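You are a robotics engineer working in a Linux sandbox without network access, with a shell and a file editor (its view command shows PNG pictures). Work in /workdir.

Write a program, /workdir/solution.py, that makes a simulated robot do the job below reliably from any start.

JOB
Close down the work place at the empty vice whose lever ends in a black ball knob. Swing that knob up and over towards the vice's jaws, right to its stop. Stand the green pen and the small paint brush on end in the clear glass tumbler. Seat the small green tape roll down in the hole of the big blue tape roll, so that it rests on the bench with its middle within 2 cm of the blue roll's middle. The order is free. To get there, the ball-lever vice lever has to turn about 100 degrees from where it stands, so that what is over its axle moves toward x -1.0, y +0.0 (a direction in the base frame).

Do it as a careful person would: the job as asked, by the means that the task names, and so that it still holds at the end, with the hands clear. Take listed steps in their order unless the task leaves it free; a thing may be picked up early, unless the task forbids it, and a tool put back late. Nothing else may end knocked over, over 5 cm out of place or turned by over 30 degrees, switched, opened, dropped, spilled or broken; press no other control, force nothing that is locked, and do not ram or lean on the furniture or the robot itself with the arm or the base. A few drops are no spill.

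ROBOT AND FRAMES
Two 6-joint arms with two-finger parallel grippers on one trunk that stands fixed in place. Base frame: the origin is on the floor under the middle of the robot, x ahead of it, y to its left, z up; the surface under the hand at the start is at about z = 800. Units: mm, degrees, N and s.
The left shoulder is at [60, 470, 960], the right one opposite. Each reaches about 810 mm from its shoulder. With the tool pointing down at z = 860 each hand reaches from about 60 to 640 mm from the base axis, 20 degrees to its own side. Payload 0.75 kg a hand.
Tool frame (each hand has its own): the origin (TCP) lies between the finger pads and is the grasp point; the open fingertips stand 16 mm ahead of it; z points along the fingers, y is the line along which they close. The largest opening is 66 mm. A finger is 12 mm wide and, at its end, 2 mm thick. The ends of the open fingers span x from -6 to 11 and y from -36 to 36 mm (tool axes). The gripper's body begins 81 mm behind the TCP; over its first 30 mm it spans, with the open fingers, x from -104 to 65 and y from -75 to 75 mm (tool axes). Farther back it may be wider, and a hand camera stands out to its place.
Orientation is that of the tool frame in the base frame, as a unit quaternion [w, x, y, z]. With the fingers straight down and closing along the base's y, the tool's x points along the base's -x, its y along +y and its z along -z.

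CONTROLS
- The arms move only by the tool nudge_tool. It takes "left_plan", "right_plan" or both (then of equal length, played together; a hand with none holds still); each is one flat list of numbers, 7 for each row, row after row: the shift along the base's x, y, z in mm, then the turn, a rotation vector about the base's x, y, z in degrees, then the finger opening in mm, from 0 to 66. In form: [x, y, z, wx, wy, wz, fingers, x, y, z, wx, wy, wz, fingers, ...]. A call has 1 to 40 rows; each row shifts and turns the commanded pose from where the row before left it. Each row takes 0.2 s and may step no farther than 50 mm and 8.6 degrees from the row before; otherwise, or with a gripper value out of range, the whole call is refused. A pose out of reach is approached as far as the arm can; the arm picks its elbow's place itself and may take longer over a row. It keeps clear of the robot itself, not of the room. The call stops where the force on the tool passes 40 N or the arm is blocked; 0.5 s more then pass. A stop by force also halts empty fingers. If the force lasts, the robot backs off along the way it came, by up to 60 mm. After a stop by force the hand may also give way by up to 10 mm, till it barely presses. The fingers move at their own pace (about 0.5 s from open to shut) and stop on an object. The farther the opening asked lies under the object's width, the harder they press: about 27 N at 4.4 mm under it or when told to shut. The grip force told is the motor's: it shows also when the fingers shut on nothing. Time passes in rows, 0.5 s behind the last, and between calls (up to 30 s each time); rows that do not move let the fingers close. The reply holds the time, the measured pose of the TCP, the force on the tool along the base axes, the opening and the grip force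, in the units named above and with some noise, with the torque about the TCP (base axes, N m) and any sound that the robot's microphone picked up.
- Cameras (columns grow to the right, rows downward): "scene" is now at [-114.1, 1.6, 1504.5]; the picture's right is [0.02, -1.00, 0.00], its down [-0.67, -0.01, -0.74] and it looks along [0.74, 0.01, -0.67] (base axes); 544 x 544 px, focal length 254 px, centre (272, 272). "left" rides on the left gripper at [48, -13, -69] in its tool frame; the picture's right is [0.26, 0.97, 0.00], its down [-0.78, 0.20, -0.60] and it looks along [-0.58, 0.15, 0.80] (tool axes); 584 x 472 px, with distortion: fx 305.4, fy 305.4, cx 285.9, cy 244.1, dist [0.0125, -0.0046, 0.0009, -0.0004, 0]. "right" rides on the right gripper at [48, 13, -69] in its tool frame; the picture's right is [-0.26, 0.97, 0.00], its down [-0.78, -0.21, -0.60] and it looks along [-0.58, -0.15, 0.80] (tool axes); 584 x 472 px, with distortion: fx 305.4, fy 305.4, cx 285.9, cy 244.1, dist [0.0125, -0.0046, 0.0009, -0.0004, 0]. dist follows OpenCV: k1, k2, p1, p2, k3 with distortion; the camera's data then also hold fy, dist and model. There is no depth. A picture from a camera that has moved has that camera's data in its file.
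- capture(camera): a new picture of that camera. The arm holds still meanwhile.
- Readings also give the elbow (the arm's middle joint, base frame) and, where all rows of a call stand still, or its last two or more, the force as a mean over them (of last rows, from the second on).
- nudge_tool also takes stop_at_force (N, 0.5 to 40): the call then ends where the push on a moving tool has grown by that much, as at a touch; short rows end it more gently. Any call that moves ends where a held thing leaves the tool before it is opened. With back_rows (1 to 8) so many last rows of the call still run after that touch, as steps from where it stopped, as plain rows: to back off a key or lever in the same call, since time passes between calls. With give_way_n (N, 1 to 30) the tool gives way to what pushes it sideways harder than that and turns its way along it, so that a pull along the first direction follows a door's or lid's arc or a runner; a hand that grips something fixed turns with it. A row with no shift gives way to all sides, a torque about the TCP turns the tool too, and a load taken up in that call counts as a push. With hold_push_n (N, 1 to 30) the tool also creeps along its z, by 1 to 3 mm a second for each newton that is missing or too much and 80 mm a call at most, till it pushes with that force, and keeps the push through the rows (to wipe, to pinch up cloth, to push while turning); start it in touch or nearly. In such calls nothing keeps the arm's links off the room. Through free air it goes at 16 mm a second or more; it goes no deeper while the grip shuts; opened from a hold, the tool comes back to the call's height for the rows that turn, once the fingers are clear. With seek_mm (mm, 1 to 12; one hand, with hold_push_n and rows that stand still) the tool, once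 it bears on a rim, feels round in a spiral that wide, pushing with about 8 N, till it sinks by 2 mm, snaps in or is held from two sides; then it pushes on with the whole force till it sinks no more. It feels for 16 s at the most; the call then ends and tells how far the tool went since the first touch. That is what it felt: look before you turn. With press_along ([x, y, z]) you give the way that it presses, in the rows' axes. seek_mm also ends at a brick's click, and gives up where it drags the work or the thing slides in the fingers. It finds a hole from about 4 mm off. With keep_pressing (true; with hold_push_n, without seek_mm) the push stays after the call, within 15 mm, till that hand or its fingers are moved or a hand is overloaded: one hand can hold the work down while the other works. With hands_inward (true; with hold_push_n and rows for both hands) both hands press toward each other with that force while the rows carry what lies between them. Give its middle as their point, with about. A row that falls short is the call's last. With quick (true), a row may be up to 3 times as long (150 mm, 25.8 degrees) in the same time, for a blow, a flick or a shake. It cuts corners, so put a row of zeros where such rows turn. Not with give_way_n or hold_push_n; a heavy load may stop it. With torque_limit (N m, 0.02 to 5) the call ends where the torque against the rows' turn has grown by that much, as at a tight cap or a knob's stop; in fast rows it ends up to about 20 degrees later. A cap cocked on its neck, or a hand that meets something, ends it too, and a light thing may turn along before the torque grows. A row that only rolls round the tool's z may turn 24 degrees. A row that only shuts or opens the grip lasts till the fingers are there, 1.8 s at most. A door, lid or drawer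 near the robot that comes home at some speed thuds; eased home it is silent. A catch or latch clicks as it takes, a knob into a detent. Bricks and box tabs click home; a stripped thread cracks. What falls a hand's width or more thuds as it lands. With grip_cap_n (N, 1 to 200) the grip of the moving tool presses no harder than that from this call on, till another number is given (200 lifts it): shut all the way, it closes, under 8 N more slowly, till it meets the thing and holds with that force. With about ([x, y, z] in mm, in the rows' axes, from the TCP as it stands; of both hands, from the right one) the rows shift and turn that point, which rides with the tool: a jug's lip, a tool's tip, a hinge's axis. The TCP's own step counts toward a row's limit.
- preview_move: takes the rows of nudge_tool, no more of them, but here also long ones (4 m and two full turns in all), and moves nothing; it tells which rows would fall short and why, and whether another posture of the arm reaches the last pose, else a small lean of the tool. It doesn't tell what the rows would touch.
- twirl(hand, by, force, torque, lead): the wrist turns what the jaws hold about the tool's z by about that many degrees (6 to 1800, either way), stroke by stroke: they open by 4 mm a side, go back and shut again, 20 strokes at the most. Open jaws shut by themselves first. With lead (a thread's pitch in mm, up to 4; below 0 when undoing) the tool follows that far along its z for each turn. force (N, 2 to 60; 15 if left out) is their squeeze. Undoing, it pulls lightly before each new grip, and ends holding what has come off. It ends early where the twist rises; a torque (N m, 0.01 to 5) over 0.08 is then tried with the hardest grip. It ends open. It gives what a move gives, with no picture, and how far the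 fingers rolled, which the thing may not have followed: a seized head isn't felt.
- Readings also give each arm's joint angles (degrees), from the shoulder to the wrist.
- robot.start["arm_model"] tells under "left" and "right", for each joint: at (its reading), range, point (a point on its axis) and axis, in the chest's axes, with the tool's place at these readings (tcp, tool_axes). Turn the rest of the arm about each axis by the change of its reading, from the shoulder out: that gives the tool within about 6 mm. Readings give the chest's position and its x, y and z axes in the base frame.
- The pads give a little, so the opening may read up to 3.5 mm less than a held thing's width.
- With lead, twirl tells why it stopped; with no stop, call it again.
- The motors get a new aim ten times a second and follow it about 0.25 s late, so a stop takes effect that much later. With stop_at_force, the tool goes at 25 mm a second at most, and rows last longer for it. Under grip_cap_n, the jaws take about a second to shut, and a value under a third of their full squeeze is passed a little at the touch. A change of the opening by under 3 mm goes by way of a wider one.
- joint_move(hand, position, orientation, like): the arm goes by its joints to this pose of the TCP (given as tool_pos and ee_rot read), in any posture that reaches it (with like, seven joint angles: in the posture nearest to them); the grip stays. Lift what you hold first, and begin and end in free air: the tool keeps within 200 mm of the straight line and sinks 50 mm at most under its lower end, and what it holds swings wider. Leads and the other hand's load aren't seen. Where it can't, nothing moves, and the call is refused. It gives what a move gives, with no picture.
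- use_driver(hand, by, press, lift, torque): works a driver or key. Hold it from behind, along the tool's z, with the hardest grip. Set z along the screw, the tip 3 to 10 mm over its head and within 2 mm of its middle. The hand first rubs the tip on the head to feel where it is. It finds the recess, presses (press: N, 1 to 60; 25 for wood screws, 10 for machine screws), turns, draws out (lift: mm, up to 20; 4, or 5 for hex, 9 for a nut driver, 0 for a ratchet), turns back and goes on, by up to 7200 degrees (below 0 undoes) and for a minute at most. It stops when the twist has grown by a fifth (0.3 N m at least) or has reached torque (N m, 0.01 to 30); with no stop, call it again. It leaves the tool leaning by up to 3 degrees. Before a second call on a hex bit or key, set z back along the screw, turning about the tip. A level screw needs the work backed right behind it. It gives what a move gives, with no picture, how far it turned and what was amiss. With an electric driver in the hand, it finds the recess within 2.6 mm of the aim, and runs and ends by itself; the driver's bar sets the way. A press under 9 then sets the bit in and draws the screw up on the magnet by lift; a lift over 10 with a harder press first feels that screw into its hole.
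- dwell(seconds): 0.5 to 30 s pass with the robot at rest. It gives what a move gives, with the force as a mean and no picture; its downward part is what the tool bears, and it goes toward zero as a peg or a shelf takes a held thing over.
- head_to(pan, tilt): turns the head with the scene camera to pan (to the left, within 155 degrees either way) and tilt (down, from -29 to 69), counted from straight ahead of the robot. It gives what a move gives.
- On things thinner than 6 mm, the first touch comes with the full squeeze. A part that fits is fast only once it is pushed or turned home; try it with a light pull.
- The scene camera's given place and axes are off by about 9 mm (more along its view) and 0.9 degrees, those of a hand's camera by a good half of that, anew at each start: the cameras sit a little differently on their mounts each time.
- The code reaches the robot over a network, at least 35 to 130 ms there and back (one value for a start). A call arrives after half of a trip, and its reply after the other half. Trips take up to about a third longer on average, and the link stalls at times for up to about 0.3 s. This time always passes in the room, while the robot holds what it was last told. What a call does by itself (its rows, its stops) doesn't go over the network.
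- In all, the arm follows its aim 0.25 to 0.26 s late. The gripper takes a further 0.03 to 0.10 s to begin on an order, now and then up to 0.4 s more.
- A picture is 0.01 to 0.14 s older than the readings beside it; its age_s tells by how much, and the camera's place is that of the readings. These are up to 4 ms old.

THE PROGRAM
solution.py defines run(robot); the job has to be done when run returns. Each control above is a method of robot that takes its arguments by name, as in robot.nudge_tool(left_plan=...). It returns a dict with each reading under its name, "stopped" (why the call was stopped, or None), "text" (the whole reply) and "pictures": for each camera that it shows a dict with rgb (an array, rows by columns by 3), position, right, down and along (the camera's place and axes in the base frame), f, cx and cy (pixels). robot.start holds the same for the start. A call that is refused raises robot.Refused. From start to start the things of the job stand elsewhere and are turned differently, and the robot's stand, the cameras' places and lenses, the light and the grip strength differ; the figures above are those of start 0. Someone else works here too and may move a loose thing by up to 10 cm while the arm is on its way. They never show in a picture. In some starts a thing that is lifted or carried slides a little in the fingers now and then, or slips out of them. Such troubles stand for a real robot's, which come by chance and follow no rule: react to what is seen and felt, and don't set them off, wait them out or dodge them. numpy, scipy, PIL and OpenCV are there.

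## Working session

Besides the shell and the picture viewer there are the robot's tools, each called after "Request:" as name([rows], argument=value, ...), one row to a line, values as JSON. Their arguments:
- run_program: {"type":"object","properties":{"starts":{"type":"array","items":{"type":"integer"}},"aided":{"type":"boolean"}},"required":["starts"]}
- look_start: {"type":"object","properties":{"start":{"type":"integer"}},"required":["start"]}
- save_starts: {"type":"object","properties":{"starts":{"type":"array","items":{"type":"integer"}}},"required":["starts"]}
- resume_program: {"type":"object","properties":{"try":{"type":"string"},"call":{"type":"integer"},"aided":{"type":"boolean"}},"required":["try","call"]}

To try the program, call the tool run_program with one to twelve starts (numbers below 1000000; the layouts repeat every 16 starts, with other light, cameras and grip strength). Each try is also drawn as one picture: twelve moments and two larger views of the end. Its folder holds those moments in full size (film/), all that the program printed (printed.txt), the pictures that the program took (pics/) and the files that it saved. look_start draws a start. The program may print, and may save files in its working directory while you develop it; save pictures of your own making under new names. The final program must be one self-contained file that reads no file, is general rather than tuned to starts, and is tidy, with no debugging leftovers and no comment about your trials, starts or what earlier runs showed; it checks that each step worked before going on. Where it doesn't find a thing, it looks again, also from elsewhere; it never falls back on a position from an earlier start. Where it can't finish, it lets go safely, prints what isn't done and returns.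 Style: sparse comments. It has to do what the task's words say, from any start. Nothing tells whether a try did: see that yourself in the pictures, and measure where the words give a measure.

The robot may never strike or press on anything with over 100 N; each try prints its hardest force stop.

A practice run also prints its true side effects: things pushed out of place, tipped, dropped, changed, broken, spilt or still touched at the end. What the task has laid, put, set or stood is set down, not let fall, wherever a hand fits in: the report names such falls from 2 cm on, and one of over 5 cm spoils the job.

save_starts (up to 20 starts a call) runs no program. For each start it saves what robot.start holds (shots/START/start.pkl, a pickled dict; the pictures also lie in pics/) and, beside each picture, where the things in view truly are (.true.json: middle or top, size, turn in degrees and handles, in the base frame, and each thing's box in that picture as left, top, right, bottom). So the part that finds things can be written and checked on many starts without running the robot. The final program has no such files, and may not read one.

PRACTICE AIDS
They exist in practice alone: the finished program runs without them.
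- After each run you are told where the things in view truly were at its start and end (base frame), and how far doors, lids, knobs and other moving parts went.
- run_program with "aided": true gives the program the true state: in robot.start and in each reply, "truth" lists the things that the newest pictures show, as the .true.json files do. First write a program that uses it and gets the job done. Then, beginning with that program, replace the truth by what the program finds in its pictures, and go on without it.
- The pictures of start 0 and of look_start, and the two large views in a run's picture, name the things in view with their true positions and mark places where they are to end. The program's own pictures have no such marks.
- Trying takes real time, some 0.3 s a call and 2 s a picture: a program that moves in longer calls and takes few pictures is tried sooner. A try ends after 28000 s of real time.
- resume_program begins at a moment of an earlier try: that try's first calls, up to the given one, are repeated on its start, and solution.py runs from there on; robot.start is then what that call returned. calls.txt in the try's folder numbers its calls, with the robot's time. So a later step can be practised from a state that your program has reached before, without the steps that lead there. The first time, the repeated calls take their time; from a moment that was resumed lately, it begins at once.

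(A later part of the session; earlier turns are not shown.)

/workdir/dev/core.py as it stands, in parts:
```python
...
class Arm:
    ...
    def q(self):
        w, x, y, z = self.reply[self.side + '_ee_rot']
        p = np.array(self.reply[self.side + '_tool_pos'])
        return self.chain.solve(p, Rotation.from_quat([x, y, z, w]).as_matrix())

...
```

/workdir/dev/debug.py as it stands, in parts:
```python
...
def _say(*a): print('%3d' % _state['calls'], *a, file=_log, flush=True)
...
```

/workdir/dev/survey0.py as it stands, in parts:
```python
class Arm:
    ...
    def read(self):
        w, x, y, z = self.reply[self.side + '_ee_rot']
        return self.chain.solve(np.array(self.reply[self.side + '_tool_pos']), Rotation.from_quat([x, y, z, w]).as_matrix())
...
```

```bash
cd /workdir; cat dev/t2019.py; cat dev/off.py; sed -n 60,100p runs/036_start2019/calls.txt | cut -c1-260
```

```text
from off import *
job, view, files = load('036_start2019'); arm = job.arms[0]
for t in job.things.values(): print(t.shape.name, t.p, round(t.score, 2))
print('errors', arm.error)
G = S.GREEN_ROLL
for trio, c in (((99, 101, 103), 110), ((122, 124, 126), 133), ((144, 146, 149), 155), ((275, 277, 279), 286), ((433, 435, 437), 439)):
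    vs = [view(n, 180) for n in trio]; t = S.search(G, vs, np.array([240, 290.]), np.array([330, 390.]), 819.)
    arm.grip = 29.4
    _, p, R, _ = job.plan.picking([arm], t, job.things[S.BLUE_ROLL])
    v = view(c, 135, 29.4); seen = S.refine(t, [v], (2, 2, 1e-3), 0.002); P, A = arm.pose(v.q)
    print(c, 'inspect', t.p, '%.2f' % t.score, 'confirm', seen.p, '%.2f' % seen.score, 'plan', p, 'hover at', P, 'miss', P - p - [0, 0, 40], 'turn', S.turn_of(A @ R.T), 'q', v.q, 'dq', (v.q - arm.solve(p + 40 * S.UP, R)))
    if c == 110:
        w, x, y, z = [0.013, 0.829, -0.559, 0.026]; q = arm.chain.solve(np.array([265.7, 340.8, 836.0]), S.Rotation.from_quat([x, y, z, w]).as_matrix())
        P, A = arm.pose(q); print('   landed', P, 'roll in tool', A.T @ (seen.p - P), 'planned', R.T @ (t.p - p), 'dq', q - arm.solve(p, R))
        w89 = np.array([29.8, -11.4, 141.1, 2.6, 46.7, 141.1]); print('   call 89', arm.pose(w89)[0] - p)
"""Offline survey from a clean-build try; needs shots/<start>/start.pkl."""
import sys, glob, json, pickle, os, numpy as np
from PIL import Image
sys.path.insert(0, '/workdir/dev'); import core as S
np.set_printoptions(precision=1, suppress=True, linewidth=200)
def pic(f):
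    p = json.load(open(f[:-4] + '.json')); p['rgb'] = np.array(Image.open(f).convert('RGB')); return p
def load(name):
    d = glob.glob(f'/workdir/runs/{name}')[0]; st = pickle.load(open(f"/workdir/shots/{d.split('start')[1]}/start.pkl", 'rb'))
    files = {int(os.path.basename(f).split('_')[0]): f for f in glob.glob(d + '/pics/*.png') if not os.path.basename(f).startswith('000')}
    order = sorted(files)
    class Rb:
        start = st
        def head_to(s, **k): pass
        def capture(s, camera): return dict(pictures=dict(scene=pic(files[order[0]])))
    job = S.Job(Rb()); arms = {a.side: a for a in job.arms}; S.Arm.jump = lambda *a: None
    def view(n, distance=300, opening=66., past=None):
        a = arms[files[n][:-4].split('_')[-1]]; v = S.View(pic(files[n]), a, distance)
        if a.corners is not None: v.free = a.open_view(opening, past)
        return v
    job.sweep = lambda _: [view(n) for n in order[1:25]]
    job.survey()
    return job, view, files
60 115.4 s capture
61 118.2 s nudge_tool
62 118.2 s capture
63 120.5 s nudge_tool
64 120.6 s capture
65 122.6 s nudge_tool
66 122.7 s capture
67 125.2 s nudge_tool
68 126.5 s nudge_tool
69 126.6 s capture
70 128.5 s nudge_tool
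71 130.7 s nudge_tool
72 130.8 s capture
73 133.1 s nudge_tool
74 133.2 s capture
75 135.2 s nudge_tool
76 135.3 s capture
77 137.9 s nudge_tool
78 138.0 s capture
79 139.9 s nudge_tool
80 140.0 s capture
81 142.6 s nudge_tool
82 142.7 s capture
83 146.0 s nudge_tool
84 146.3 s capture
85 148.4 s nudge_tool
86 148.5 s capture
87 150.7 s nudge_tool
88 150.8 s capture
89 153.3 s nudge_tool
90 154.8 s nudge_tool
91 156.1 s nudge_tool
92 157.5 s nudge_tool
93 158.9 s nudge_tool
94 159.1 s capture
95 160.9 s nudge_tool
96 162.3 s nudge_tool
97 163.7 s nudge_tool
98 165.2 s nudge_tool
99 166.6 s nudge_tool
100 168.2 s nudge_tool
```

View /workdir/dev/a.png

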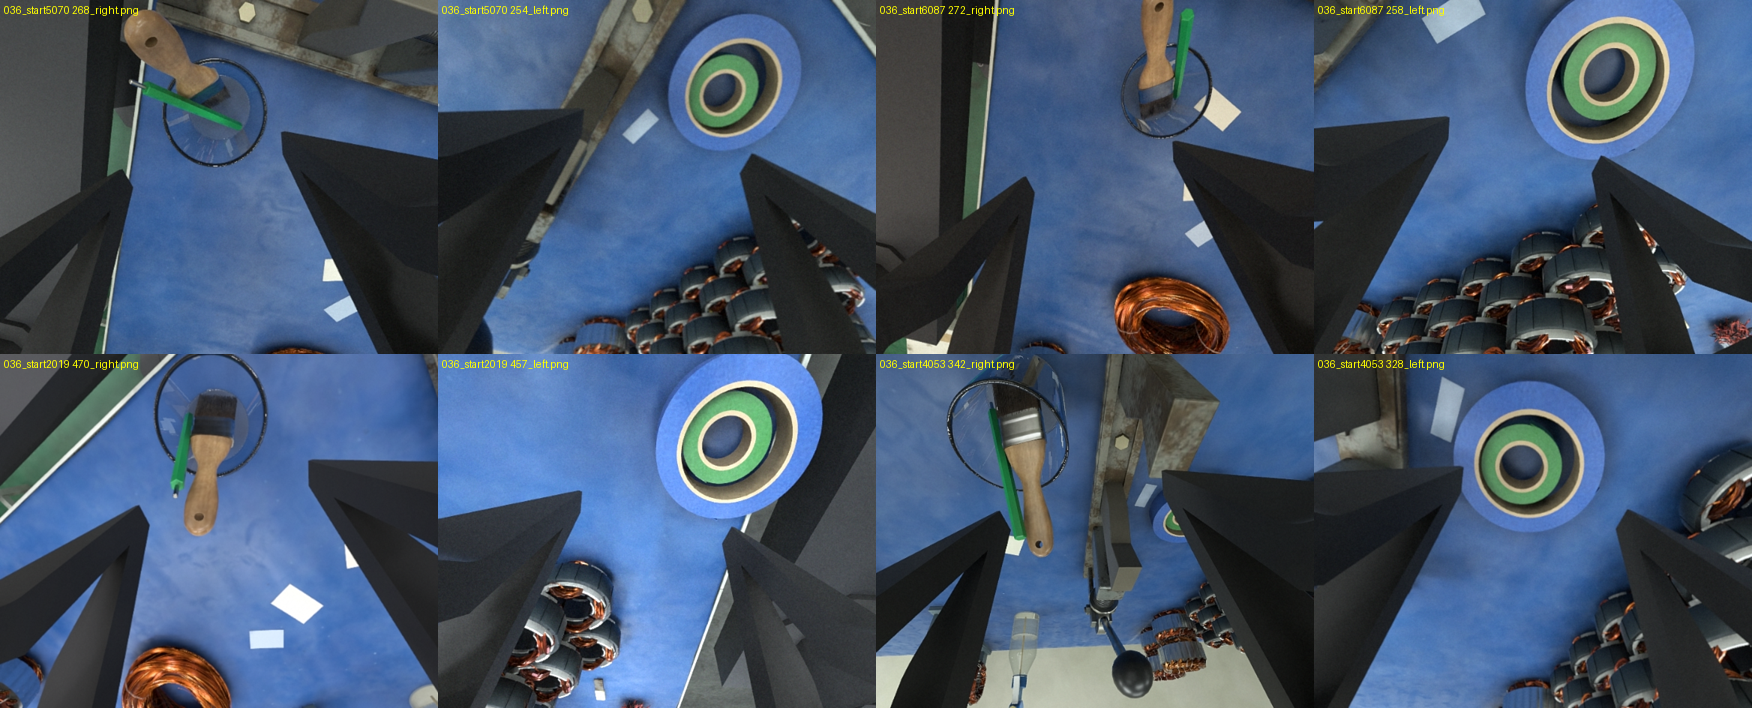

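```bash
cd /workdir; cat dev/build.sh; ls dev; cat dev/dbg*.py 2>/dev/null | head -120; cat runs/036_start2019/printed.txt; cat runs/037_start2019/printed.txt | cut -c1-400 | head -30
```

```text
#!/bin/bash
cd /workdir; cat dev/p1.py dev/p2.py dev/p2b.py dev/p3.py dev/p4.py dev/p5.py > dev/core.py
if [ "$1" = final ]; then cp dev/core.py solution.py; else cat dev/core.py dev/debug.py > solution.py; fi
if [ "$1" = lever ]; then sed -i 's/^#ONLY/_ONLY = lambda job: (job.survey(), job.attempt(job.swing_lever), job.clear_hands())/' solution.py; fi
python3 -m py_compile solution.py && (python3 -m pyflakes dev/core.py 2>/dev/null; wc -l dev/core.py)
a.png
anc1.pkl
anc10.pkl
anc11.pkl
anc12.pkl
anc2.pkl
anc3.pkl
anc4.pkl
anc5.pkl
anc6.pkl
anc7.pkl
anc8.pkl
anc9.pkl
b.png
ba.py
bak022
bak024
bak025
bak028
bak029
ball.py
base0.py
build.sh
cal1.pkl
cal10.pkl
cal11.pkl
cal12.pkl
cal2.pkl
cal3.pkl
cal4.pkl
cal5.pkl
cal6.pkl
cal7.pkl
cal8.pkl
cal9.pkl
cl.py
core.py
core_012.py
crop.py
crop2.py
debug.py
det1.pkl
det10.pkl
det11.pkl
det12.pkl
det2.pkl
det3.pkl
det4.pkl
det5.pkl
det6.pkl
det7.pkl
det8.pkl
det9.pkl
dry.py
e30.py
e31.py
e32.py
e33.py
e34.py
ed.py
endpics.py
exp1.py
exp_head.py
feat.py
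feel.py
fit.py
fkchk.py
force.py
fr.py
fr2.py
fric.py
geo.py
h1.png
h10.png
h11.png
h12.png
h2.png
h3.png
h4.png
h5.png
h6.png
h7.png
h8.png
h9.png
lev.sh
lg.sh
low.py
m0.png
m1.png
m2.png
m3.png
marg.py
mask.png
mem.py
mont.py
off.py
ortho0.py
p1.py
p2.py
p2b.py
p3.py
p4.py
p5.py
rep.py
sfm.py
sheet.py
survey0.py
t.py
t10.py
t11.py
t12.py
t13.py
t14.py
t15.py
t16.py
t2.py
t2019.py
t3.py
t4.py
t40.py
t41.py
t42.py
t5.py
t6.py
t7.py
t8.py
t9.py
tab.py
tips.py
v.py
vice.py
the green roll has moved
the fingers did not get down to the green roll
the fingers did not get down to the green roll
the fingers did not get down to the green roll
the fingers did not get down to the green roll
the fingers did not get down to the green roll
the fingers did not get down to the green roll
the fingers did not get down to the green roll
the fingers did not get down to the green roll
the fingers did not get down to the green roll
the left arm stopped: stopped in row 14 (left hand): the held thing left the tool; the commanded pose is now the measured one
The work place is closed down.
clock: 169.6
left_tool_pos: [265.7, 340.8, 836.0]
left_ee_rot: [0.013, 0.829, -0.559, 0.026]
left_ft_force: [3.4, 4.9, 27.2]
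left_wrist_torque: [0.11, 0.89, -0.17]
left_opening: 29.1
left_gripper_force: 0.0
left_joint angles: [30.8, -4.2, 0.0, 143.7, 2.6, 37.5, 140.8]
left_elbow: [91.9, 451.2, 1264.1]
right_tool_pos: [259.0, -481.2, 1154.1]
right_ee_rot: [0.007, -0.001, 1.0, -0.003]
right_ft_force: [0.3, 0.2, -0.2]
right_wrist_torque: [0.0, -0.01, 0.02]
right_opening: 65.9
right_gripper_force: 0.1
right_joint angles: [-3.0, -27.6, 0.0, 98.1, -0.2, 108.8, -3.2]
right_elbow: [-26.1, -466.1, 1253.0]
left joints allow a turn about the tool's z of: [310.0, -30.0]
chest position: [-0.2, -0.2, 960.2]
chest axes: [[1.0, 0.0, 0.0003], [0.0, 1.0, 0.0002], [-0.0003, -0.0002, 1.0]]
head pan, tilt: [0.0, 45.0]
[[-175.0, 175.0], [-104.0, 70.0], [0.0, 0.0], [2.0, 178.0], [-175.0, 175.0], [-105.0, 126.0], [-175.0, 175.0]]
every row is in reach
[('insulating tape', [282.0, 345.0, 810.0], -163.0, 1), ('masking tape', [261.0, 236.0, 812.0], 180.0, 0)]
```

```bash
cd /workdir; cat dev/debug.py; cat dev/p4.py
```

```text
# ================= development logging (not part of the final program)
import functools, pickle, time, traceback
_log = open('dbg.txt', 'w'); _state = dict(calls=0, truth={}, job=None)
np.set_printoptions(precision=1, suppress=True, linewidth=220)
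def _say(*a): print('%3d' % _state['calls'], *a, file=_log, flush=True)
def _fmt(v):
    if isinstance(v, Thing): return '<%s %s ax%s s%.2f>' % (v.shape.name, v.p, (v.R[:, 0] * 100).round().astype(int), v.score)
    if isinstance(v, Shape): return v.name
    if isinstance(v, Arm): return v.side
    if isinstance(v, (tuple, list)): return '(' + ' '.join(_fmt(x) for x in v) + ')' if len(v) < 7 else '[%d]' % len(v)
    if isinstance(v, np.ndarray): return str(v) if v.size <= 6 else '#'
    if isinstance(v, float): return '%.2f' % v
    return str(v) if isinstance(v, (int, str, bool, type(None))) else '.'
def _wrap(owner, name, args=True):
    f = getattr(owner, name) if owner else globals()[name]
    @functools.wraps(f)
    def g(*a, **k):
        try: r = f(*a, **k)
        except Exception as e:
            _say(name, 'RAISED', repr(e)[:200]); raise
        _say(name, _fmt(a[1:] if owner else a) if args else '', '->', _fmt(r)); return r
    setattr(owner, name, g) if owner else globals().__setitem__(name, g)
for _n in ('confirm', 'check_load'): _wrap(Job, _n, False)
for _n in ('pick', 'place', 'is_put', 'swing_lever', 'let_go', 'lay_down'): _wrap(Job, _n)
for _n in ('search', 'search_tumbler', 'search_knob'): _wrap(None, _n, False)
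_wrap(Planner, 'picking', False)
_wrap(Arm, 'carried', False)
_NAMES = {'green roll': 'insulating tape', 'blue roll': 'masking tape', 'tumbler': 'tumbler', 'pen': 'green pen', 'brush': 'paint brush'}
_survey = Job.survey
def _sv(self):
    _survey(self); T = _state['truth']
    pairs = [(T[_NAMES[s.name]][0][:2], (t.p + t.R[:, 0] * {'brush': 25, 'pen': 5}.get(s.name, 0))[:2]) for s, t in self.things.items() if _NAMES.get(s.name) in T]
    if len(pairs) > 2:
        a, b = np.array(pairs).transpose(1, 0, 2); A, B = a - a.mean(0), b - b.mean(0)
        Rf = turn(np.degrees(np.arctan2((A[:, 0] * B[:, 1] - A[:, 1] * B[:, 0]).sum(), (A * B).sum())) * UP)
        _state['fit'] = Rf, np.r_[b.mean(0) - Rf[:2, :2] @ a.mean(0), 0]
Job.survey = _sv
_follow = Arm.follow
def _f(self, path, *a, **k):
    try: _follow(self, path, *a, **k)
    finally:
        goal = np.atleast_2d(path)[-1]; r = self.reply
        name = self.load and _NAMES.get(self.load.shape.name)
        if name in _state['truth'] and _state.get('fit'):
            Rf, tf = _state['fit']; p, R = self.pose(); d = R.T @ (Rf @ np.array(_state['truth'][name][0]) + tf - p) - [0, 0, 11]
            m = self.load.p + self.load.R[:, 0] * {'brush': 25, 'pen': 5}.get(self.load.shape.name, 0) - [0, 0, 11] - (self.load.R[:, 2] * 9.5 if self.load.shape is GREEN_ROLL else 0)
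            _say('  HAND', self.load.shape.name, 'true', d.round(), 'pitch %.0f len %.0f' % (np.degrees(np.arctan2(d[2], d[0])), norm(d)), 'model pitch %.0f len %.0f' % (np.degrees(np.arctan2(m[2], m[0])), norm(m)))
        if _state['job'].plan and np.isfinite(goal).all():
            _say('  move', self.side[0], self.pose()[0].round(), 'err', self.pose()[0] - self.pose(goal)[0], 'dq', ((self.q - goal) * 10).round().astype(int), 'F', np.round(r[self.side + '_ft_force']).astype(int), 'o', self.opening, 't', r['clock'])
Arm.follow = _f
_squeeze = Arm.squeeze
def _s(self, *a, **k):
    p = self.pose()[0]; _squeeze(self, *a, **k)
    _say('  squeeze', a, 'o', self.opening, 'gf', self.reply[self.side + '_gripper_force'], 'shift', self.pose()[0] - p)
Arm.squeeze = _s
class _Robot:
    def __init__(self, robot): self.robot, self.start, self.Refused = robot, robot.start, robot.Refused
    def __getattr__(self, name):
        f = getattr(self.robot, name)
        def g(**k):
            _state['calls'] += 1; r = f(**k)
            if r.get('stopped'): _say('STOPPED', r['stopped'])
            if 'ound' in r.get('text', '') and name != 'capture': _say('TEXT', [l for l in r['text'].split('\n') if 'ound' in l])
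            for t in r.get('truth') or []:
                if t['name'] in ('green pen', 'paint brush', 'tumbler', 'insulating tape', 'masking tape', 'ball-lever vice lever'):
                    now = (t['centre'], t.get('tilt'), t.get('yaw'), t.get('foot_top_z'), t.get('now'))
                    if _state['truth'].get(t['name']) != now: _say('  TRUE', t['name'], *now)
                    _state['truth'][t['name']] = now
            return r
        return g
_views = []
_look = Arm.look
def _l(self, *a, **k):
    v = _look(self, *a, **k)
    _views.append(dict(truth=dict(_state['truth']), call=_state['calls'], side=self.side, q=v.q, opening=self.opening, args=a[:1], past=len(a) > 1 and a[1] is not None or k.get('past') is not None, load=self.load and (self.load.shape.name, self.load.p, self.load.R)))
    return v
Arm.look = _l
_ONLY = None
#ONLY
def run(robot):
    job = _state['job'] = Job(_Robot(robot)); t = time.time()
    try: _ONLY(job) if _ONLY else job.run()
    except Exception: traceback.print_exc(limit=-3); traceback.print_exc(file=_log)
    pickle.dump(dict(views=_views, errors=[a.error for a in job.arms], height=job.plan and job.plan.room.height, things={s.name: (t.p, t.R) for s, t in job.things.items()}, start={k: v for k, v in robot.start.items()}), open('dbg.pkl', 'wb'))
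    _say('errors', *[a.error for a in job.arms], 'real %.0f s' % (time.time() - t))


# ---------------------------------------------------------------- planning

HOVER = 40.0
REGRIP = 40.0  # the cost of laying a thing elsewhere first
SPREAD = {GREEN_ROLL: 15, PEN: 24, BRUSH: 22}  # how much wider than the thing the fingers open
RISE = {BLUE_ROLL: 45, TUMBLER: 110}  # from how high a load is let into its goal
RIM_CROSSING = {BRUSH: 22, PEN: 26}


def in_hand(thing, p, R):
    """The thing in the frame of a tool that closes on it at this pose."""
    where, axes = R.T @ (thing.p - p), R.T @ thing.R
    if thing.shape.holds:
        grip = where - (where @ axes[:, 0]) * axes[:, 0]
        long = unit(axes[:, 0] * [1, 0, 1])
        where = grip * [1, 0, 1] + (where @ axes[:, 0]) * long
        side = np.array([0, np.sign(axes[1, 1]), 0])
        axes = np.c_[long, side, np.cross(long, side)]
    else:
        where[1] = np.sign(where[1]) * np.sqrt(max(thing.shape.wall[0] ** 2 - where[0] ** 2, 0))
    return Thing(thing.shape, where, axes)


class Planner:
    """Weighs postures against the arm's limits and the obstacles."""

    def __init__(self, room):
        self.room = room

    def gap(self, arm, q, opening, skip=(), load=None):
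        """Least clearance of the hand, forearm and load. That of fingers and load counts for more."""
        p, R = arm.pose(q)
        spheres = np.vstack([hand_spheres(opening), load.spheres()]) if load else hand_spheres(opening)
        elbow, wrist = np.moveaxis(arm.chain.frames(q + arm.error[:6])[3][..., [2, 4], :], -2, 0)
        forearm = np.stack([wrist + share * (elbow - wrist) for share in (0.2, 0.4, 0.6)], -2)
        points = np.concatenate([forearm, p[..., None, :] + spheres[:, :3] @ np.swapaxes(R, -1, -2)], -2)
        radii, bulky = np.r_[36, 36, 36, spheres[:, 3]], np.arange(len(spheres) + 3) < len(BODY) + 3
        gap = np.minimum(self.room.distance(points, skip), np.where(bulky, points[..., 2] - BENCH, np.inf)) - radii
        return (gap * np.where(bulky, 1, 2.5)).min(-1)

    def cost(self, arm, q, opening, skip=(), load=None):
        cost = arm.strain(q)
        ok = np.isfinite(cost)
        if ok.any():
            gap = in_parts(lambda part: self.gap(arm, part, opening, skip, load), q[ok], 500)
            cost[ok] += np.where(gap > 2, 8 * np.maximum(1 - gap / 32, 0) ** 2, np.inf)
        return cost

    def route(self, arm, goal):
        """Joint stations to the goal, lifting the arm at the shoulder where that gives more room."""
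        lift, options = np.eye(6)[1], []
        for first, last in zip(*grid(*[[0, 6, 14, 26, 38, 52]] * 2)):
            stations = np.array([arm.q, arm.q - first * lift, goal - last * lift, goal])
            path = np.vstack([between(stations[:2], 3)[1:], between(stations[1:3], 24), between(stations[2:], 3)[:-1]])
            if stations[:, 1].min() > arm.chain.low[1] + 2:
                gap = self.gap(arm, path, max(arm.opening, arm.grip), load=arm.load)
                over = arm.pose(path)[0][:, 2].min() - min(arm.pose(stations[[0, 3]])[0][:, 2])
                cost = (np.maximum(1 - gap / 45, 0) ** 3).sum() + 0.017 * np.hypot(first, last) - 0.02 * min(over, 0)
                options.append((cost, gap.min(), stations))
        _, gap, stations = min(options, key=lambda option: option[0], default=(0, -np.inf, None))
        if gap < min(0, self.gap(arm, arm.q, arm.opening, load=arm.load) - 1):
            raise Trouble('no free way for the arm')
        return stations[1:]

    def viewpoints(self, arm, thing, distance, near):
        """Postures like near from which the hand camera has the thing in clear sight, from different sides."""
        usual, (offset, axes) = arm.pose(near)[1], arm.lens()
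        choices = np.concatenate([attitude(*grid(np.arange(-180, 180, 20), np.arange(-30, 81, 15))), [usual]])
        k, ahead, aside, reach = grid(np.arange(len(choices)), [-0.15, -0.35], np.linspace(-0.6, 0.6, 5),
                                      [distance, distance + 50])
        R = choices[k]
        sight = apply(R, unit(np.c_[ahead, aside - offset[1] / distance, np.ones(len(k))]))
        C = thing.p + thing.R @ thing.shape.points.mean(0) - reach[:, None] * sight
        q = arm.solve(C - apply(R, offset), R)
        marks = thing.p + thing.shape.points @ thing.R.T
        free = arm.open_view(arm.opening if arm.load else arm.grip, arm.load)
        seen = in_parts(lambda i: lookup(free, arm.eye.pixels((marks - C[i, None]) @ (R[i] @ axes))).mean(1),
                        np.arange(len(C)))
        slant = 0 if thing.shape is BALL else np.maximum(np.degrees(np.arccos(-sight[:, 2])) - 22, 0) ** 2 / 160
        unlike = norm(turn_of(R @ usual.T)) / (50 if thing.shape is TUMBLER else 25) + np.abs(q - near).max(1) / 60
        cost = 8 * (1 - seen) + slant + (reach - distance) / 80 + unlike + np.maximum(48 - q[:, 2], 0) / 6
        cost = np.where(np.isfinite(arm.strain(q)), cost, np.inf)
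        best = np.argsort(cost)[:600]
        q, C, R, sight, cost = q[best], C[best], R[best], sight[best], cost[best]
        rays = marks[::4, None] + np.linspace(0.08, 0.7, 12)[:, None] * (C[:, None, None] - marks[::4, None])
        cost += 8 * (self.room.distance(rays, [thing.shape]).min(2) < 4).mean(1)
        cost += self.cost(arm, q, max(arm.opening, arm.grip), load=arm.load)
        lowest = hand_spheres(OPEN) if not arm.load else np.vstack([hand_spheres(OPEN), arm.load.spheres()])
        cost[(C[:, 2:] + R[:, 2] @ (lowest[:, :3] - offset).T).min(1) < BENCH + 35] = np.inf
        if arm.load:
            cost += np.clip((self.room.front + 50 - (C + R @ (arm.load.p - offset))[:, 0]) / 15, 0, 6)
        chosen = []
        while len(chosen) < 3 and np.isfinite(cost).any():
            k = cost.argmin()
            chosen.append(q[k])
            cost = cost + 12 * np.maximum(1 - norm(sight - sight[k]) / 0.4, 0)
        return chosen

    def grasps(self, thing, holds):
        """Candidate tool poses on a lying thing, its lower end in its own frame, and how poor each hold is."""
        shape = thing.shape
        raised = thing.p[2] - shape.z
        if shape is GREEN_ROLL:
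            side, flip, tilt = grid(np.arange(0, 360, 20), [-90, 90], [-15, 0, 15])
            spot, R = thing.p + shape.wall[0] * heading(side), attitude(side + flip, tilt)
            tips, feet, cost = BENCH + raised + 9.5, np.zeros(len(side)), np.abs(tilt) / 20
        else:
            k, tilt, twist, way = grid(np.arange(len(holds)), [-33, -24, -15, -5], [0, -7, 7], [1, -1])
            feet, grips, cost = np.array(holds, float)[k].T
            spot = thing.p + grips[:, None] * thing.R[:, 0]
            R = attitude(bearing(thing.R[:, 0]) + np.where(feet * way > 0, 180, 0) + twist, way * tilt)
            tips = BENCH + (raised if raised > 5 else min(raised, 0) / 2)
            cost = cost + np.abs(twist) / 5 + (tilt / 33) ** 2 + 4 * (way < 0)
        p = spot - 11 * R[..., 2]
        p[:, 2] = tips - TIP * R[:, 2, 2] + 5 * np.abs(R[:, 2, 0])
        return p, R, feet, cost

    def rests(self, load, foot, goal):
        """Candidate tool poses in which the load rests in the goal thing, and how far from ideal each is."""
        if load.shape is GREEN_ROLL:
            R = turn(np.arange(0, 360, 15)[:, None] * UP) @ load.R.T
            outward = unit(apply(R, -load.p) * [1, 1, 0])
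            p = goal.p + (GREEN_ROLL.z - BLUE_ROLL.z) * UP - 3.5 * outward - apply(R, load.p)
            return p, R, np.zeros(len(p))
        if load.shape is BRUSH:
            lean = np.arange(0.0, 360, 15)
            feet, rolls = 4 * heading(lean), [0, 180]
        else:
            lean, along, aside = grid(np.arange(0.0, 360, 15), np.arange(-4, 23, 5), np.arange(-16, 17, 8))
            feet, rolls = along[:, None] * heading(lean) + aside[:, None] * heading(lean + 90), np.arange(0, 360, 20)
        t = np.c_[feet[:, :2], np.full(len(lean), 4), RIM_CROSSING[load.shape] * heading(lean)[:, :2], lean]
        cost = (np.maximum(norm(feet) - 14, 0) / 8) ** 2 + np.abs(norm(t[:, :2] - t[:, 3:5]) - 18) / 20
        other = self.room.things.get(PEN if load.shape is BRUSH else BRUSH)
        if other and norm(other.p - goal.p) < 60:
            p, R = standing(t, goal, foot)
            resting = p[:, None] + load.shape.spheres[:, :3] @ np.swapaxes(R, 1, 2)
            points = resting[:, None] + np.arange(0, 110, 10)[:, None, None] * UP
            gap = (other.distance(points) - load.shape.spheres[:, 3]).min((1, 2))
            cost = cost + 5 * np.maximum(1 - gap / 10, 0) ** 2
        best = []
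        for direction in np.unique(lean):
            own = np.nonzero(lean == direction)[0]
            best.append(own[cost[own].argmin()])
        k, roll = grid(best, rolls)
        p, R = standing(t[k] + roll[:, None] * np.eye(6)[5], goal, foot)
        R = R @ load.R.T
        return p - apply(R, load.p), R, cost[k] + 3 * np.maximum(R[:, 2, 2] + 0.7, 0)

    def placing(self, arm, load, foot, goal, start):
        """The best pose in which to let go of the load, coming from these joint angles: (cost, position, axes)."""
        p, R, cost = self.rests(load, foot, goal)
        width, rise = load.shape.width, RISE[goal.shape]
        stages = [(0.3 * rise * UP, width), (0.6 * rise * UP, width), (rise * UP, width)]
        if goal.shape is TUMBLER:
            stages.append((-55 * R[..., 2], width + 14))
        skip = [load.shape, BLUE_ROLL] if goal.shape is BLUE_ROLL else [load.shape]
        q = arm.solve(p, R)
        cost = cost + self.cost(arm, q, width + 14, skip) + np.nan_to_num(np.abs(q - start).max(1)) / 200
        for shift, opening in stages:
            ok = np.isfinite(cost)
            if ok.any():
                cost[ok] += 0.4 * self.cost(arm, arm.solve((p + shift)[ok], R[ok]), opening, skip)
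        k = cost.argmin()
        return cost[k], p[k], R[k]

    def takings(self, arms, thing, holds):
        """The better ways to get the fingers round the thing: (cost, arm, position, axes, lower end)."""
        p, R, feet, poor = self.grasps(thing, holds)
        opening, options = thing.shape.width + SPREAD[thing.shape], []
        for arm in arms:
            cost = poor + self.cost(arm, arm.solve(p, R), opening, [thing.shape])
            cost = cost + 0.5 * self.cost(arm, arm.solve(p + HOVER * UP, R), opening, [thing.shape])
            cost = cost + 0.3 * arm.strain(arm.solve(p + 2.5 * HOVER * UP, R)).clip(0, 10)
            options += [(cost[k], arm, p[k], R[k], feet[k]) for k in np.argsort(cost)[:14] if np.isfinite(cost[k])]
        return options

    def picking(self, arms, thing, goal):
        """The best way to take the thing: (arm, position, axes, lower end).

        With no lower end it has to be laid elsewhere first."""
        options = [(cost + self.placing(arm, in_hand(thing, p, R), foot, goal, arm.solve(p, R))[0], arm, p, R, foot)
                   for cost, arm, p, R, foot in self.takings(arms, thing, thing.shape.holds)]
        makeshift = [(end, grip, abs(grip) / 30) for end in (-1, 1) for grip in thing.shape.span]
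        options += [(cost + REGRIP, arm, p, R, None) for cost, arm, p, R, _ in self.takings(arms, thing, makeshift)]
        best = min(options, key=lambda option: option[0], default=[np.inf])
        if not np.isfinite(best[0]):
            raise Trouble(f'no way to reach the {thing.shape.name}')
        return best[1:]

    def clearing(self, arm, goal):
        """A tool pose in which the load lies on a free part of the bench, not far from the goal."""
        load, now = arm.load, arm.carried()
        x, y, spin = grid(*[np.arange(-200, 201, 25)] * 2, np.arange(-90, 91, 30))
        where = np.c_[now.p[0] + x, now.p[1] + y, np.full(len(x), load.shape.z)]
        axes = turn((bearing(now.R[:, 0]) + spin)[:, None] * UP)
        points = where[:, None] + load.shape.spheres[:, :3] @ np.swapaxes(axes, 1, 2)
        free = np.minimum(self.room.distance(points, [load.shape]), points[..., 0] - self.room.front).min(1)
        R = axes @ load.R.T
        p = where - apply(R, load.p)
        detour = np.hypot(x, y) + np.abs(spin) + (norm(where - goal.p) if goal else 0)
        cost = np.maximum(65 - free, 0) / 6 + detour / 100 + arm.strain(arm.solve(p + HOVER * UP, R))
        cost += self.cost(arm, arm.solve(p, R), arm.opening + 14, [load.shape])
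        k = cost.argmin()
        if not np.isfinite(cost[k]):
            raise Trouble(f'no free place for the {load.shape.name}')
        return p[k], R[k]

    def holding_knob(self, arm, angle, R, back=0):
        """Joint angles and cost of tool axes at the knob, or that far behind it."""
        knob = self.room.axle + LEVER * lever_line(angle)
        p = knob - back * R[..., 2]
        body = p[..., None, :] + BODY[:, :3] @ np.swapaxes(R, -1, -2)
        gap = (rod_distance(body, self.room.axle, knob) - BODY[:, 3]).min(-1)
        q = arm.solve(p, R)
        return q, self.cost(arm, q, OPEN, [BALL]) + np.where(gap > 3, 8 * np.maximum(1 - gap / 25, 0) ** 2, np.inf)

    def swing(self, arm, angles):
        """The tool's axes for leading the knob through these angles.

        At both ends shoulder and elbow should turn the same way, or their friction reads as a large force."""
        skew, dip = np.meshgrid(-arm.sign * np.arange(0, 61, 10), np.arange(-15, 130, 0.8), indexing='ij')
        rod, ahead = [lever_line(angles + a)[:, None, None] for a in (0, 90)]
        skew, pivot = np.radians(skew)[..., None], np.radians(angles[:, None, None] + dip)[..., None]
        y = np.cos(skew) * [0, 1, 0] + np.sin(skew) * ahead
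        z = np.cos(pivot) * rod + np.sin(pivot) * np.cross(y, rod)
        R = np.stack([np.cross(y, z), y, z], -1)
        last, total = self.holding_knob(arm, angles[0], R[0])
        total, before = total + self.holding_knob(arm, angles[0], R[0], 50)[1] + np.abs(skew[..., 0]), []
        for angle, gain, axes in zip(angles[1:], np.diff(angles), R[1:]):
            q, cost = self.holding_knob(arm, angle, axes)
            change = np.nan_to_num(q[:, None] - last[:, :, None])
            together = np.maximum(change[..., 1:3].min(-1), -change[..., 1:3].max(-1))
            against = 0 if LEVER_REGRIP < angle <= LEVER_SHUT else np.maximum(1 - together / 1.4, 0)
            ways = total[..., None] + (2 + gain / 2) * against + 0.03 * np.square(change).max(-1) / gain
            last, total = q, ways.min(1) + gain * (cost / 15 + (50 / np.nan_to_num(q[..., 2], nan=1)) ** 3)
            before.append(ways.argmin(1))
        total = total + self.holding_knob(arm, angles[-1], R[-1], 60)[1]
        if not np.isfinite(total.min()):
            raise Trouble('no way to reach the knob')
        hold, *pivots = np.unravel_index(total.argmin(), total.shape)
        for choice in before[::-1]:
            pivots.insert(0, choice[hold, pivots[0]])
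        return R[np.arange(len(angles)), hold, pivots]
```

```bash
cd /workdir; cat dev/p1.py
```

```text
"""Closes down the work place: tape roll into tape roll, brush and pen into the tumbler, vice lever over."""
import cv2
import numpy as np
from scipy import ndimage, sparse
from scipy.optimize import least_squares
from scipy.sparse.linalg import spsolve
from scipy.spatial import KDTree
from scipy.spatial.transform import Rotation

BENCH = 800.0
UP = np.array([0.0, 0.0, 1.0])
DOWN = np.diag([-1.0, 1.0, -1.0])
OPEN = 66.0
TIP = 16.0
JOINTS = [0, 1, 3, 4, 5, 6]
DEPTH = 81.0  # of the tumbler, from its rim to its floor
LEVER = 197.0  # from axle to knob
LEVER_OPEN, LEVER_REGRIP, LEVER_SHUT = 35.3, 63.0, 135.3  # its angles over the bench
LEVER_BEYOND = 14.0  # the stop is felt for that much past shut


class Trouble(Exception):
    """A step did not go as planned."""


# ---------------------------------------------------------------- geometry

def turn(vector):
    vector = np.asarray(vector, float)
    return Rotation.from_rotvec(np.radians(vector).reshape(-1, 3)).as_matrix().reshape(vector.shape + (3,))


def turn_of(matrix):
    return np.degrees(Rotation.from_matrix(matrix).as_rotvec())


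def unit(v):
    v = np.asarray(v, float)
    return v / np.linalg.norm(v, axis=-1, keepdims=True)


def norm(v):
    return np.linalg.norm(v, axis=-1)


def heading(yaw):
    a = np.radians(yaw)
    return np.stack([np.cos(a), np.sin(a), np.zeros_like(a)], -1)


def bearing(v):
    return np.degrees(np.arctan2(v[..., 1], v[..., 0]))


def lever_line(angle):
    a = np.radians(angle)
    return np.stack([np.cos(a), np.zeros_like(a), np.sin(a)], -1)


def attitude(yaw, pitch=0.0):
    """Fingers down, the camera looking towards yaw, then swung up that way by pitch."""
    yaw, pitch = np.broadcast_arrays(np.asarray(yaw, float), np.asarray(pitch, float))
    return turn(yaw[..., None] * UP) @ turn(pitch[..., None] * [0, -1, 0]) @ DOWN


def apply(R, v):
    return np.einsum('...ij,...j->...i', R, v)


def cross_matrix(v):
    return np.cross(np.eye(3), np.asarray(v)[..., None, :])


def in_parts(function, batch, size=1500):
    """The function of a large batch, worked out in little memory."""
    return np.concatenate([function(batch[k:k + size]) for k in range(0, len(batch), size)])


def grid(*axes):
    return [a.ravel() for a in np.meshgrid(*axes, indexing='ij')]


class Chain:
    """Kinematics of one arm; all methods take batches."""

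    def __init__(self, model, chest):
        self.axes = unit(np.array(model['axis'])[JOINTS])
        self.points = np.array(model['point'])[JOINTS] + chest
        self.tcp, self.tool = np.array(model['tcp']) + chest, np.array(model['tool_axes']).T
        self.tcp, self.tool, self.axes, self.points = self.frames(-np.array(model['at'])[JOINTS])
        self.low, self.high = np.array(model['range'])[JOINTS].T

    def frames(self, q):
        R, t, axes, points = np.eye(3), np.zeros(np.shape(q)[:-1] + (3,)), [], []
        for j, (axis, point) in enumerate(zip(self.axes, self.points)):
            step = turn(q[..., j, None] * axis)
            t = t + apply(R, point - step @ point)
            R = R @ step
            axes.append(R @ axis)
            points.append(R @ point + t)
        return R @ self.tcp + t, R @ self.tool, np.stack(axes, -2), np.stack(points, -2)

    def pose(self, q):
        return self.frames(q)[:2]

    def solve(self, p, R):
        """Joint angles with the elbow up and the wrist bent down; NaN where out of reach."""
        shoulder, elbow, wrist = self.points[[1, 2, 4]]
        upper, fore = elbow - shoulder, wrist - elbow
        a, b = norm(upper), norm(fore)
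        d = p - R @ (self.tool.T @ (self.tcp - wrist)) - shoulder
        reach = (norm(d) ** 2 - a * a - b * b) / (2 * a * b)
        bend = np.arccos(np.clip(reach, -1, 1))
        rise = np.arctan2(d[..., 2], norm(d[..., :2])) + np.arctan2(b * np.sin(bend), a + b * np.cos(bend))
        q = np.zeros(d.shape[:-1] + (6,))
        q[..., 0] = bearing(d) * self.axes[0, 2]
        q[..., 1] = np.degrees(np.arctan2(upper[2], upper[0]) - rise)
        q[..., 2] = np.degrees(np.arctan2(fore[2], fore[0]) - rise + bend) - q[..., 1]
        basis = np.c_[self.axes[3], self.axes[4], np.cross(self.axes[3], self.axes[4])]
        M = basis.T @ self.tool @ np.swapaxes(self.pose(q)[1], -1, -2) @ R @ self.tool.T @ basis
        q[..., 3] = np.degrees(np.arctan2(M[..., 1, 0], -M[..., 2, 0]))
        q[..., 4] = np.degrees(np.arccos(np.clip(M[..., 0, 0], -1, 1)))
        q[..., 5] = np.degrees(np.arctan2(M[..., 0, 1], M[..., 0, 2])) * np.sign(self.axes[3] @ self.axes[5])
        return np.where(np.abs(reach)[..., None] < 1, q, np.nan)
```

```bash
cd /workdir; python3 - <<'E'
s=open('dev/debug.py').read()
s=s.replace("""            if 'ound' in r.get('text', '') and name != 'capture': _say('TEXT', [l for l in r['text'].split('\\n') if 'ound' in l])""",
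"""            odd = [l for l in r.get('text', '').split('\\n') if l and not l.startswith(('clock', 'left_', 'right_', 'chest', 'head pan', 'left joints allow', 'right joints allow'))]
            if odd and name != 'capture': _say('TEXT', name, odd)""")
s=s.replace("""'o', self.opening, 't', r['clock'])""","""'o', self.opening, 't', r['clock'], 'q', self.q.round().astype(int), 'aim-q', None if self.aim is None else ((self.aim - self.q) * 10).round().astype(int))""")
open('dev/debug.py','w').write(s)
E
grep -n "TEXT\|aim-q" dev/debug.py | cut -c1-160; dev/build.sh
```

```text
51:            _say('  move', self.side[0], self.pose()[0].round(), 'err', self.pose()[0] - self.pose(goal)[0], 'dq', ((self.q - goal) * 10).round().astype(int)
66:            if odd and name != 'capture': _say('TEXT', name, odd)
1475 dev/core.py
```

Request:
run_program(starts=[2019,4053])

```text
start 2019: the program ran to its end; ended at 398 s after 223 calls; force stops 0; side effects: none; picture: runs/040_start2019/film.png
truly, at the start (base frame, mm): ball-lever vice lever middle [620.0, 113.0, 924.0], turned to 100.0 degrees (shut 0.0, open 100.0); green pen middle [419.0, -120.0, 804.0], turned 29.0 degrees; tumbler middle [294.0, -99.0, 846.0], turned 12.0 degrees; paint brush middle [271.0, -269.0, 806.0], turned 73.0 degrees; insulating tape middle [254.0, 438.0, 809.0], turned -168.0 degrees; slotted stator middle [391.0, -610.0, 908.0], turned -117.0 degrees; ball-lever vice jaw middle [433.0, 113.0, 879.0], slid to -12.0 (shut -14.0, open 2.0); masking tape middle [261.0, 236.0, 812.0], turned 180.0 degrees; slotted stator middle [395.0, -610.0, 836.0], turned -170.0 degrees; insulation slip middle [394.0, 165.0, 800.0], turned 170.0 degrees; wound stator middle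 [478.0, 408.0, 898.0], turned -179.0 degrees; wound stator middle [434.0, 409.0, 861.0], turned 179.0 degrees; wound stator middle [522.0, 409.0, 935.0], turned 91.0 degrees; wound stator middle [390.0, 408.0, 824.0], turned -89.0 degrees; wound stator middle [566.0, 408.0, 972.0], turned -90.0 degrees; copper coil hank middle [585.0, -380.0, 833.0], turned 175.0 degrees
truly, at the end (base frame, mm): ball-lever vice lever middle [526.0, 113.0, 925.0], turned to -6.0 degrees (shut 0.0, open 100.0); green pen middle [303.0, -127.0, 877.0], turned -11.0 degrees; tumbler middle [294.0, -99.0, 846.0], turned 12.0 degrees; paint brush middle [311.0, -107.0, 876.0], turned 154.0 degrees; insulating tape middle [257.0, 236.0, 809.0], turned -167.0 degrees; slotted stator middle [391.0, -610.0, 908.0], turned -117.0 degrees; wound stator middle [471.0, 500.0, 898.0], turned -88.0 degrees; wound stator middle [514.0, 500.0, 935.0], turned 179.0 degrees; wound stator middle [427.0, 499.0, 861.0], turned -91.0 degrees; wound stator middle [478.0, 408.0, 898.0], turned -179.0 degrees; wound stator middle [434.0, 409.0, 861.0], turned 179.0 degrees; wound stator middle [522.0, 409.0, 935.0], turned 91.0 degrees; wound stator middle [558.0, 500.0, 972.0], turned -92.0 degrees; wound stator middle [383.0, 500.0, 824.0], turned -90.0 degrees; wound stator middle [390.0, 408.0, 824.0], turned -89.0 degrees; wound stator middle [566.0, 408.0, 972.0], turned -90.0 degrees
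truly, parts that move: ball-lever vice lever turns from 0 (shut) to 100 (open) degrees: 100 at the start, -6 to 100 on the way, -6 at the end; ball-lever vice jaw slides from -14 (shut) to 2 (open) mm: -12 at the start, -12 to 0.7 on the way, 0.7 at the end; red-grip vice lever turns from 0 (shut) to 100 (open) degrees: -0.8 at the start, -0.8 to -0.8 on the way, -0.8 at the end; spray trigger turns from 0 (shut) to 20 (open) degrees: -0 at the start, -0 to -0 on the way, -0 at the end
The work place is closed down.

start 4053: the program ran to its end; ended at 414 s after 226 calls; force stops 1, the hardest at 40 N; side effects: none; picture: runs/040_start4053/film.png
truly, at the start (base frame, mm): ball-lever vice lever middle [620.0, -87.0, 924.0], turned to 100.0 degrees (shut 0.0, open 100.0); green pen middle [401.0, -229.0, 804.0], turned -71.0 degrees; tumbler middle [278.0, -183.0, 846.0], turned 166.0 degrees; paint brush middle [331.0, -391.0, 806.0], turned 71.0 degrees; insulating tape middle [240.0, 210.0, 809.0], turned -142.0 degrees; ball-lever vice jaw middle [433.0, -87.0, 879.0], slid to -12.0 (shut -14.0, open 2.0); bare core middle [511.0, 536.0, 908.0], turned -167.0 degrees; bare core middle [524.0, 439.0, 908.0], turned -104.0 degrees; wound stator middle [514.0, 300.0, 935.0], turned 179.0 degrees; wound stator middle [471.0, 300.0, 898.0], turned -88.0 degrees; bare core middle [511.0, 537.0, 877.0], turned -110.0 degrees; bare core middle [522.0, 438.0, 877.0], turned -170.0 degrees; wound stator middle [558.0, 300.0, 972.0], turned -92.0 degrees; wound stator middle [427.0, 299.0, 861.0], turned -91.0 degrees; slot tamper middle [387.0, 519.0, 802.0], turned -90.0 degrees; bare core middle [601.0, 520.0, 939.0], turned -115.0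 degrees
truly, at the end (base frame, mm): ball-lever vice lever middle [526.0, -87.0, 925.0], turned to -6.0 degrees (shut 0.0, open 100.0); green pen middle [305.0, -193.0, 877.0], turned 42.0 degrees; tumbler middle [278.0, -183.0, 846.0], turned 166.0 degrees; paint brush middle [295.0, -175.0, 876.0], turned -154.0 degrees; insulating tape middle [413.0, 30.0, 809.0], turned -85.0 degrees; bare core middle [511.0, 536.0, 908.0], turned -167.0 degrees; bare core middle [524.0, 439.0, 908.0], turned -104.0 degrees; slot tamper middle [387.0, 519.0, 802.0], turned -90.0 degrees; bare core middle [511.0, 537.0, 877.0], turned -110.0 degrees; wound stator middle [471.0, 300.0, 898.0], turned -88.0 degrees; wound stator middle [514.0, 300.0, 935.0], turned 179.0 degrees; bare core middle [522.0, 438.0, 877.0], turned -170.0 degrees; wound stator middle [427.0, 299.0, 861.0], turned -91.0 degrees; insulation slip middle [411.0, 387.0, 800.0], turned -155.0 degrees; wound stator middle [558.0, 300.0, 972.0], turned -92.0 degrees; wound stator middle [383.0, 300.0, 824.0], turned -90.0 degrees
truly, parts that move: ball-lever vice lever turns from 0 (shut) to 100 (open) degrees: 100 at the start, -6 to 100 on the way, -6 at the end; ball-lever vice jaw slides from -14 (shut) to 2 (open) mm: -12 at the start, -12 to 0.7 on the way, 0.7 at the end; spray trigger turns from 0 (shut) to 20 (open) degrees: -0 at the start, -0 to -0 on the way, -0 at the end; red-grip vice lever turns from 0 (shut) to 100 (open) degrees: -0.8 at the start, -0.8 to -0.8 on the way, -0.8 at the end
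the right arm stopped: stopped in row 17 (right hand): the force on the tool passed its limit at 40 N (the readings are from after the stop); the commanded pose is now the measured one
The work place is closed down.
```

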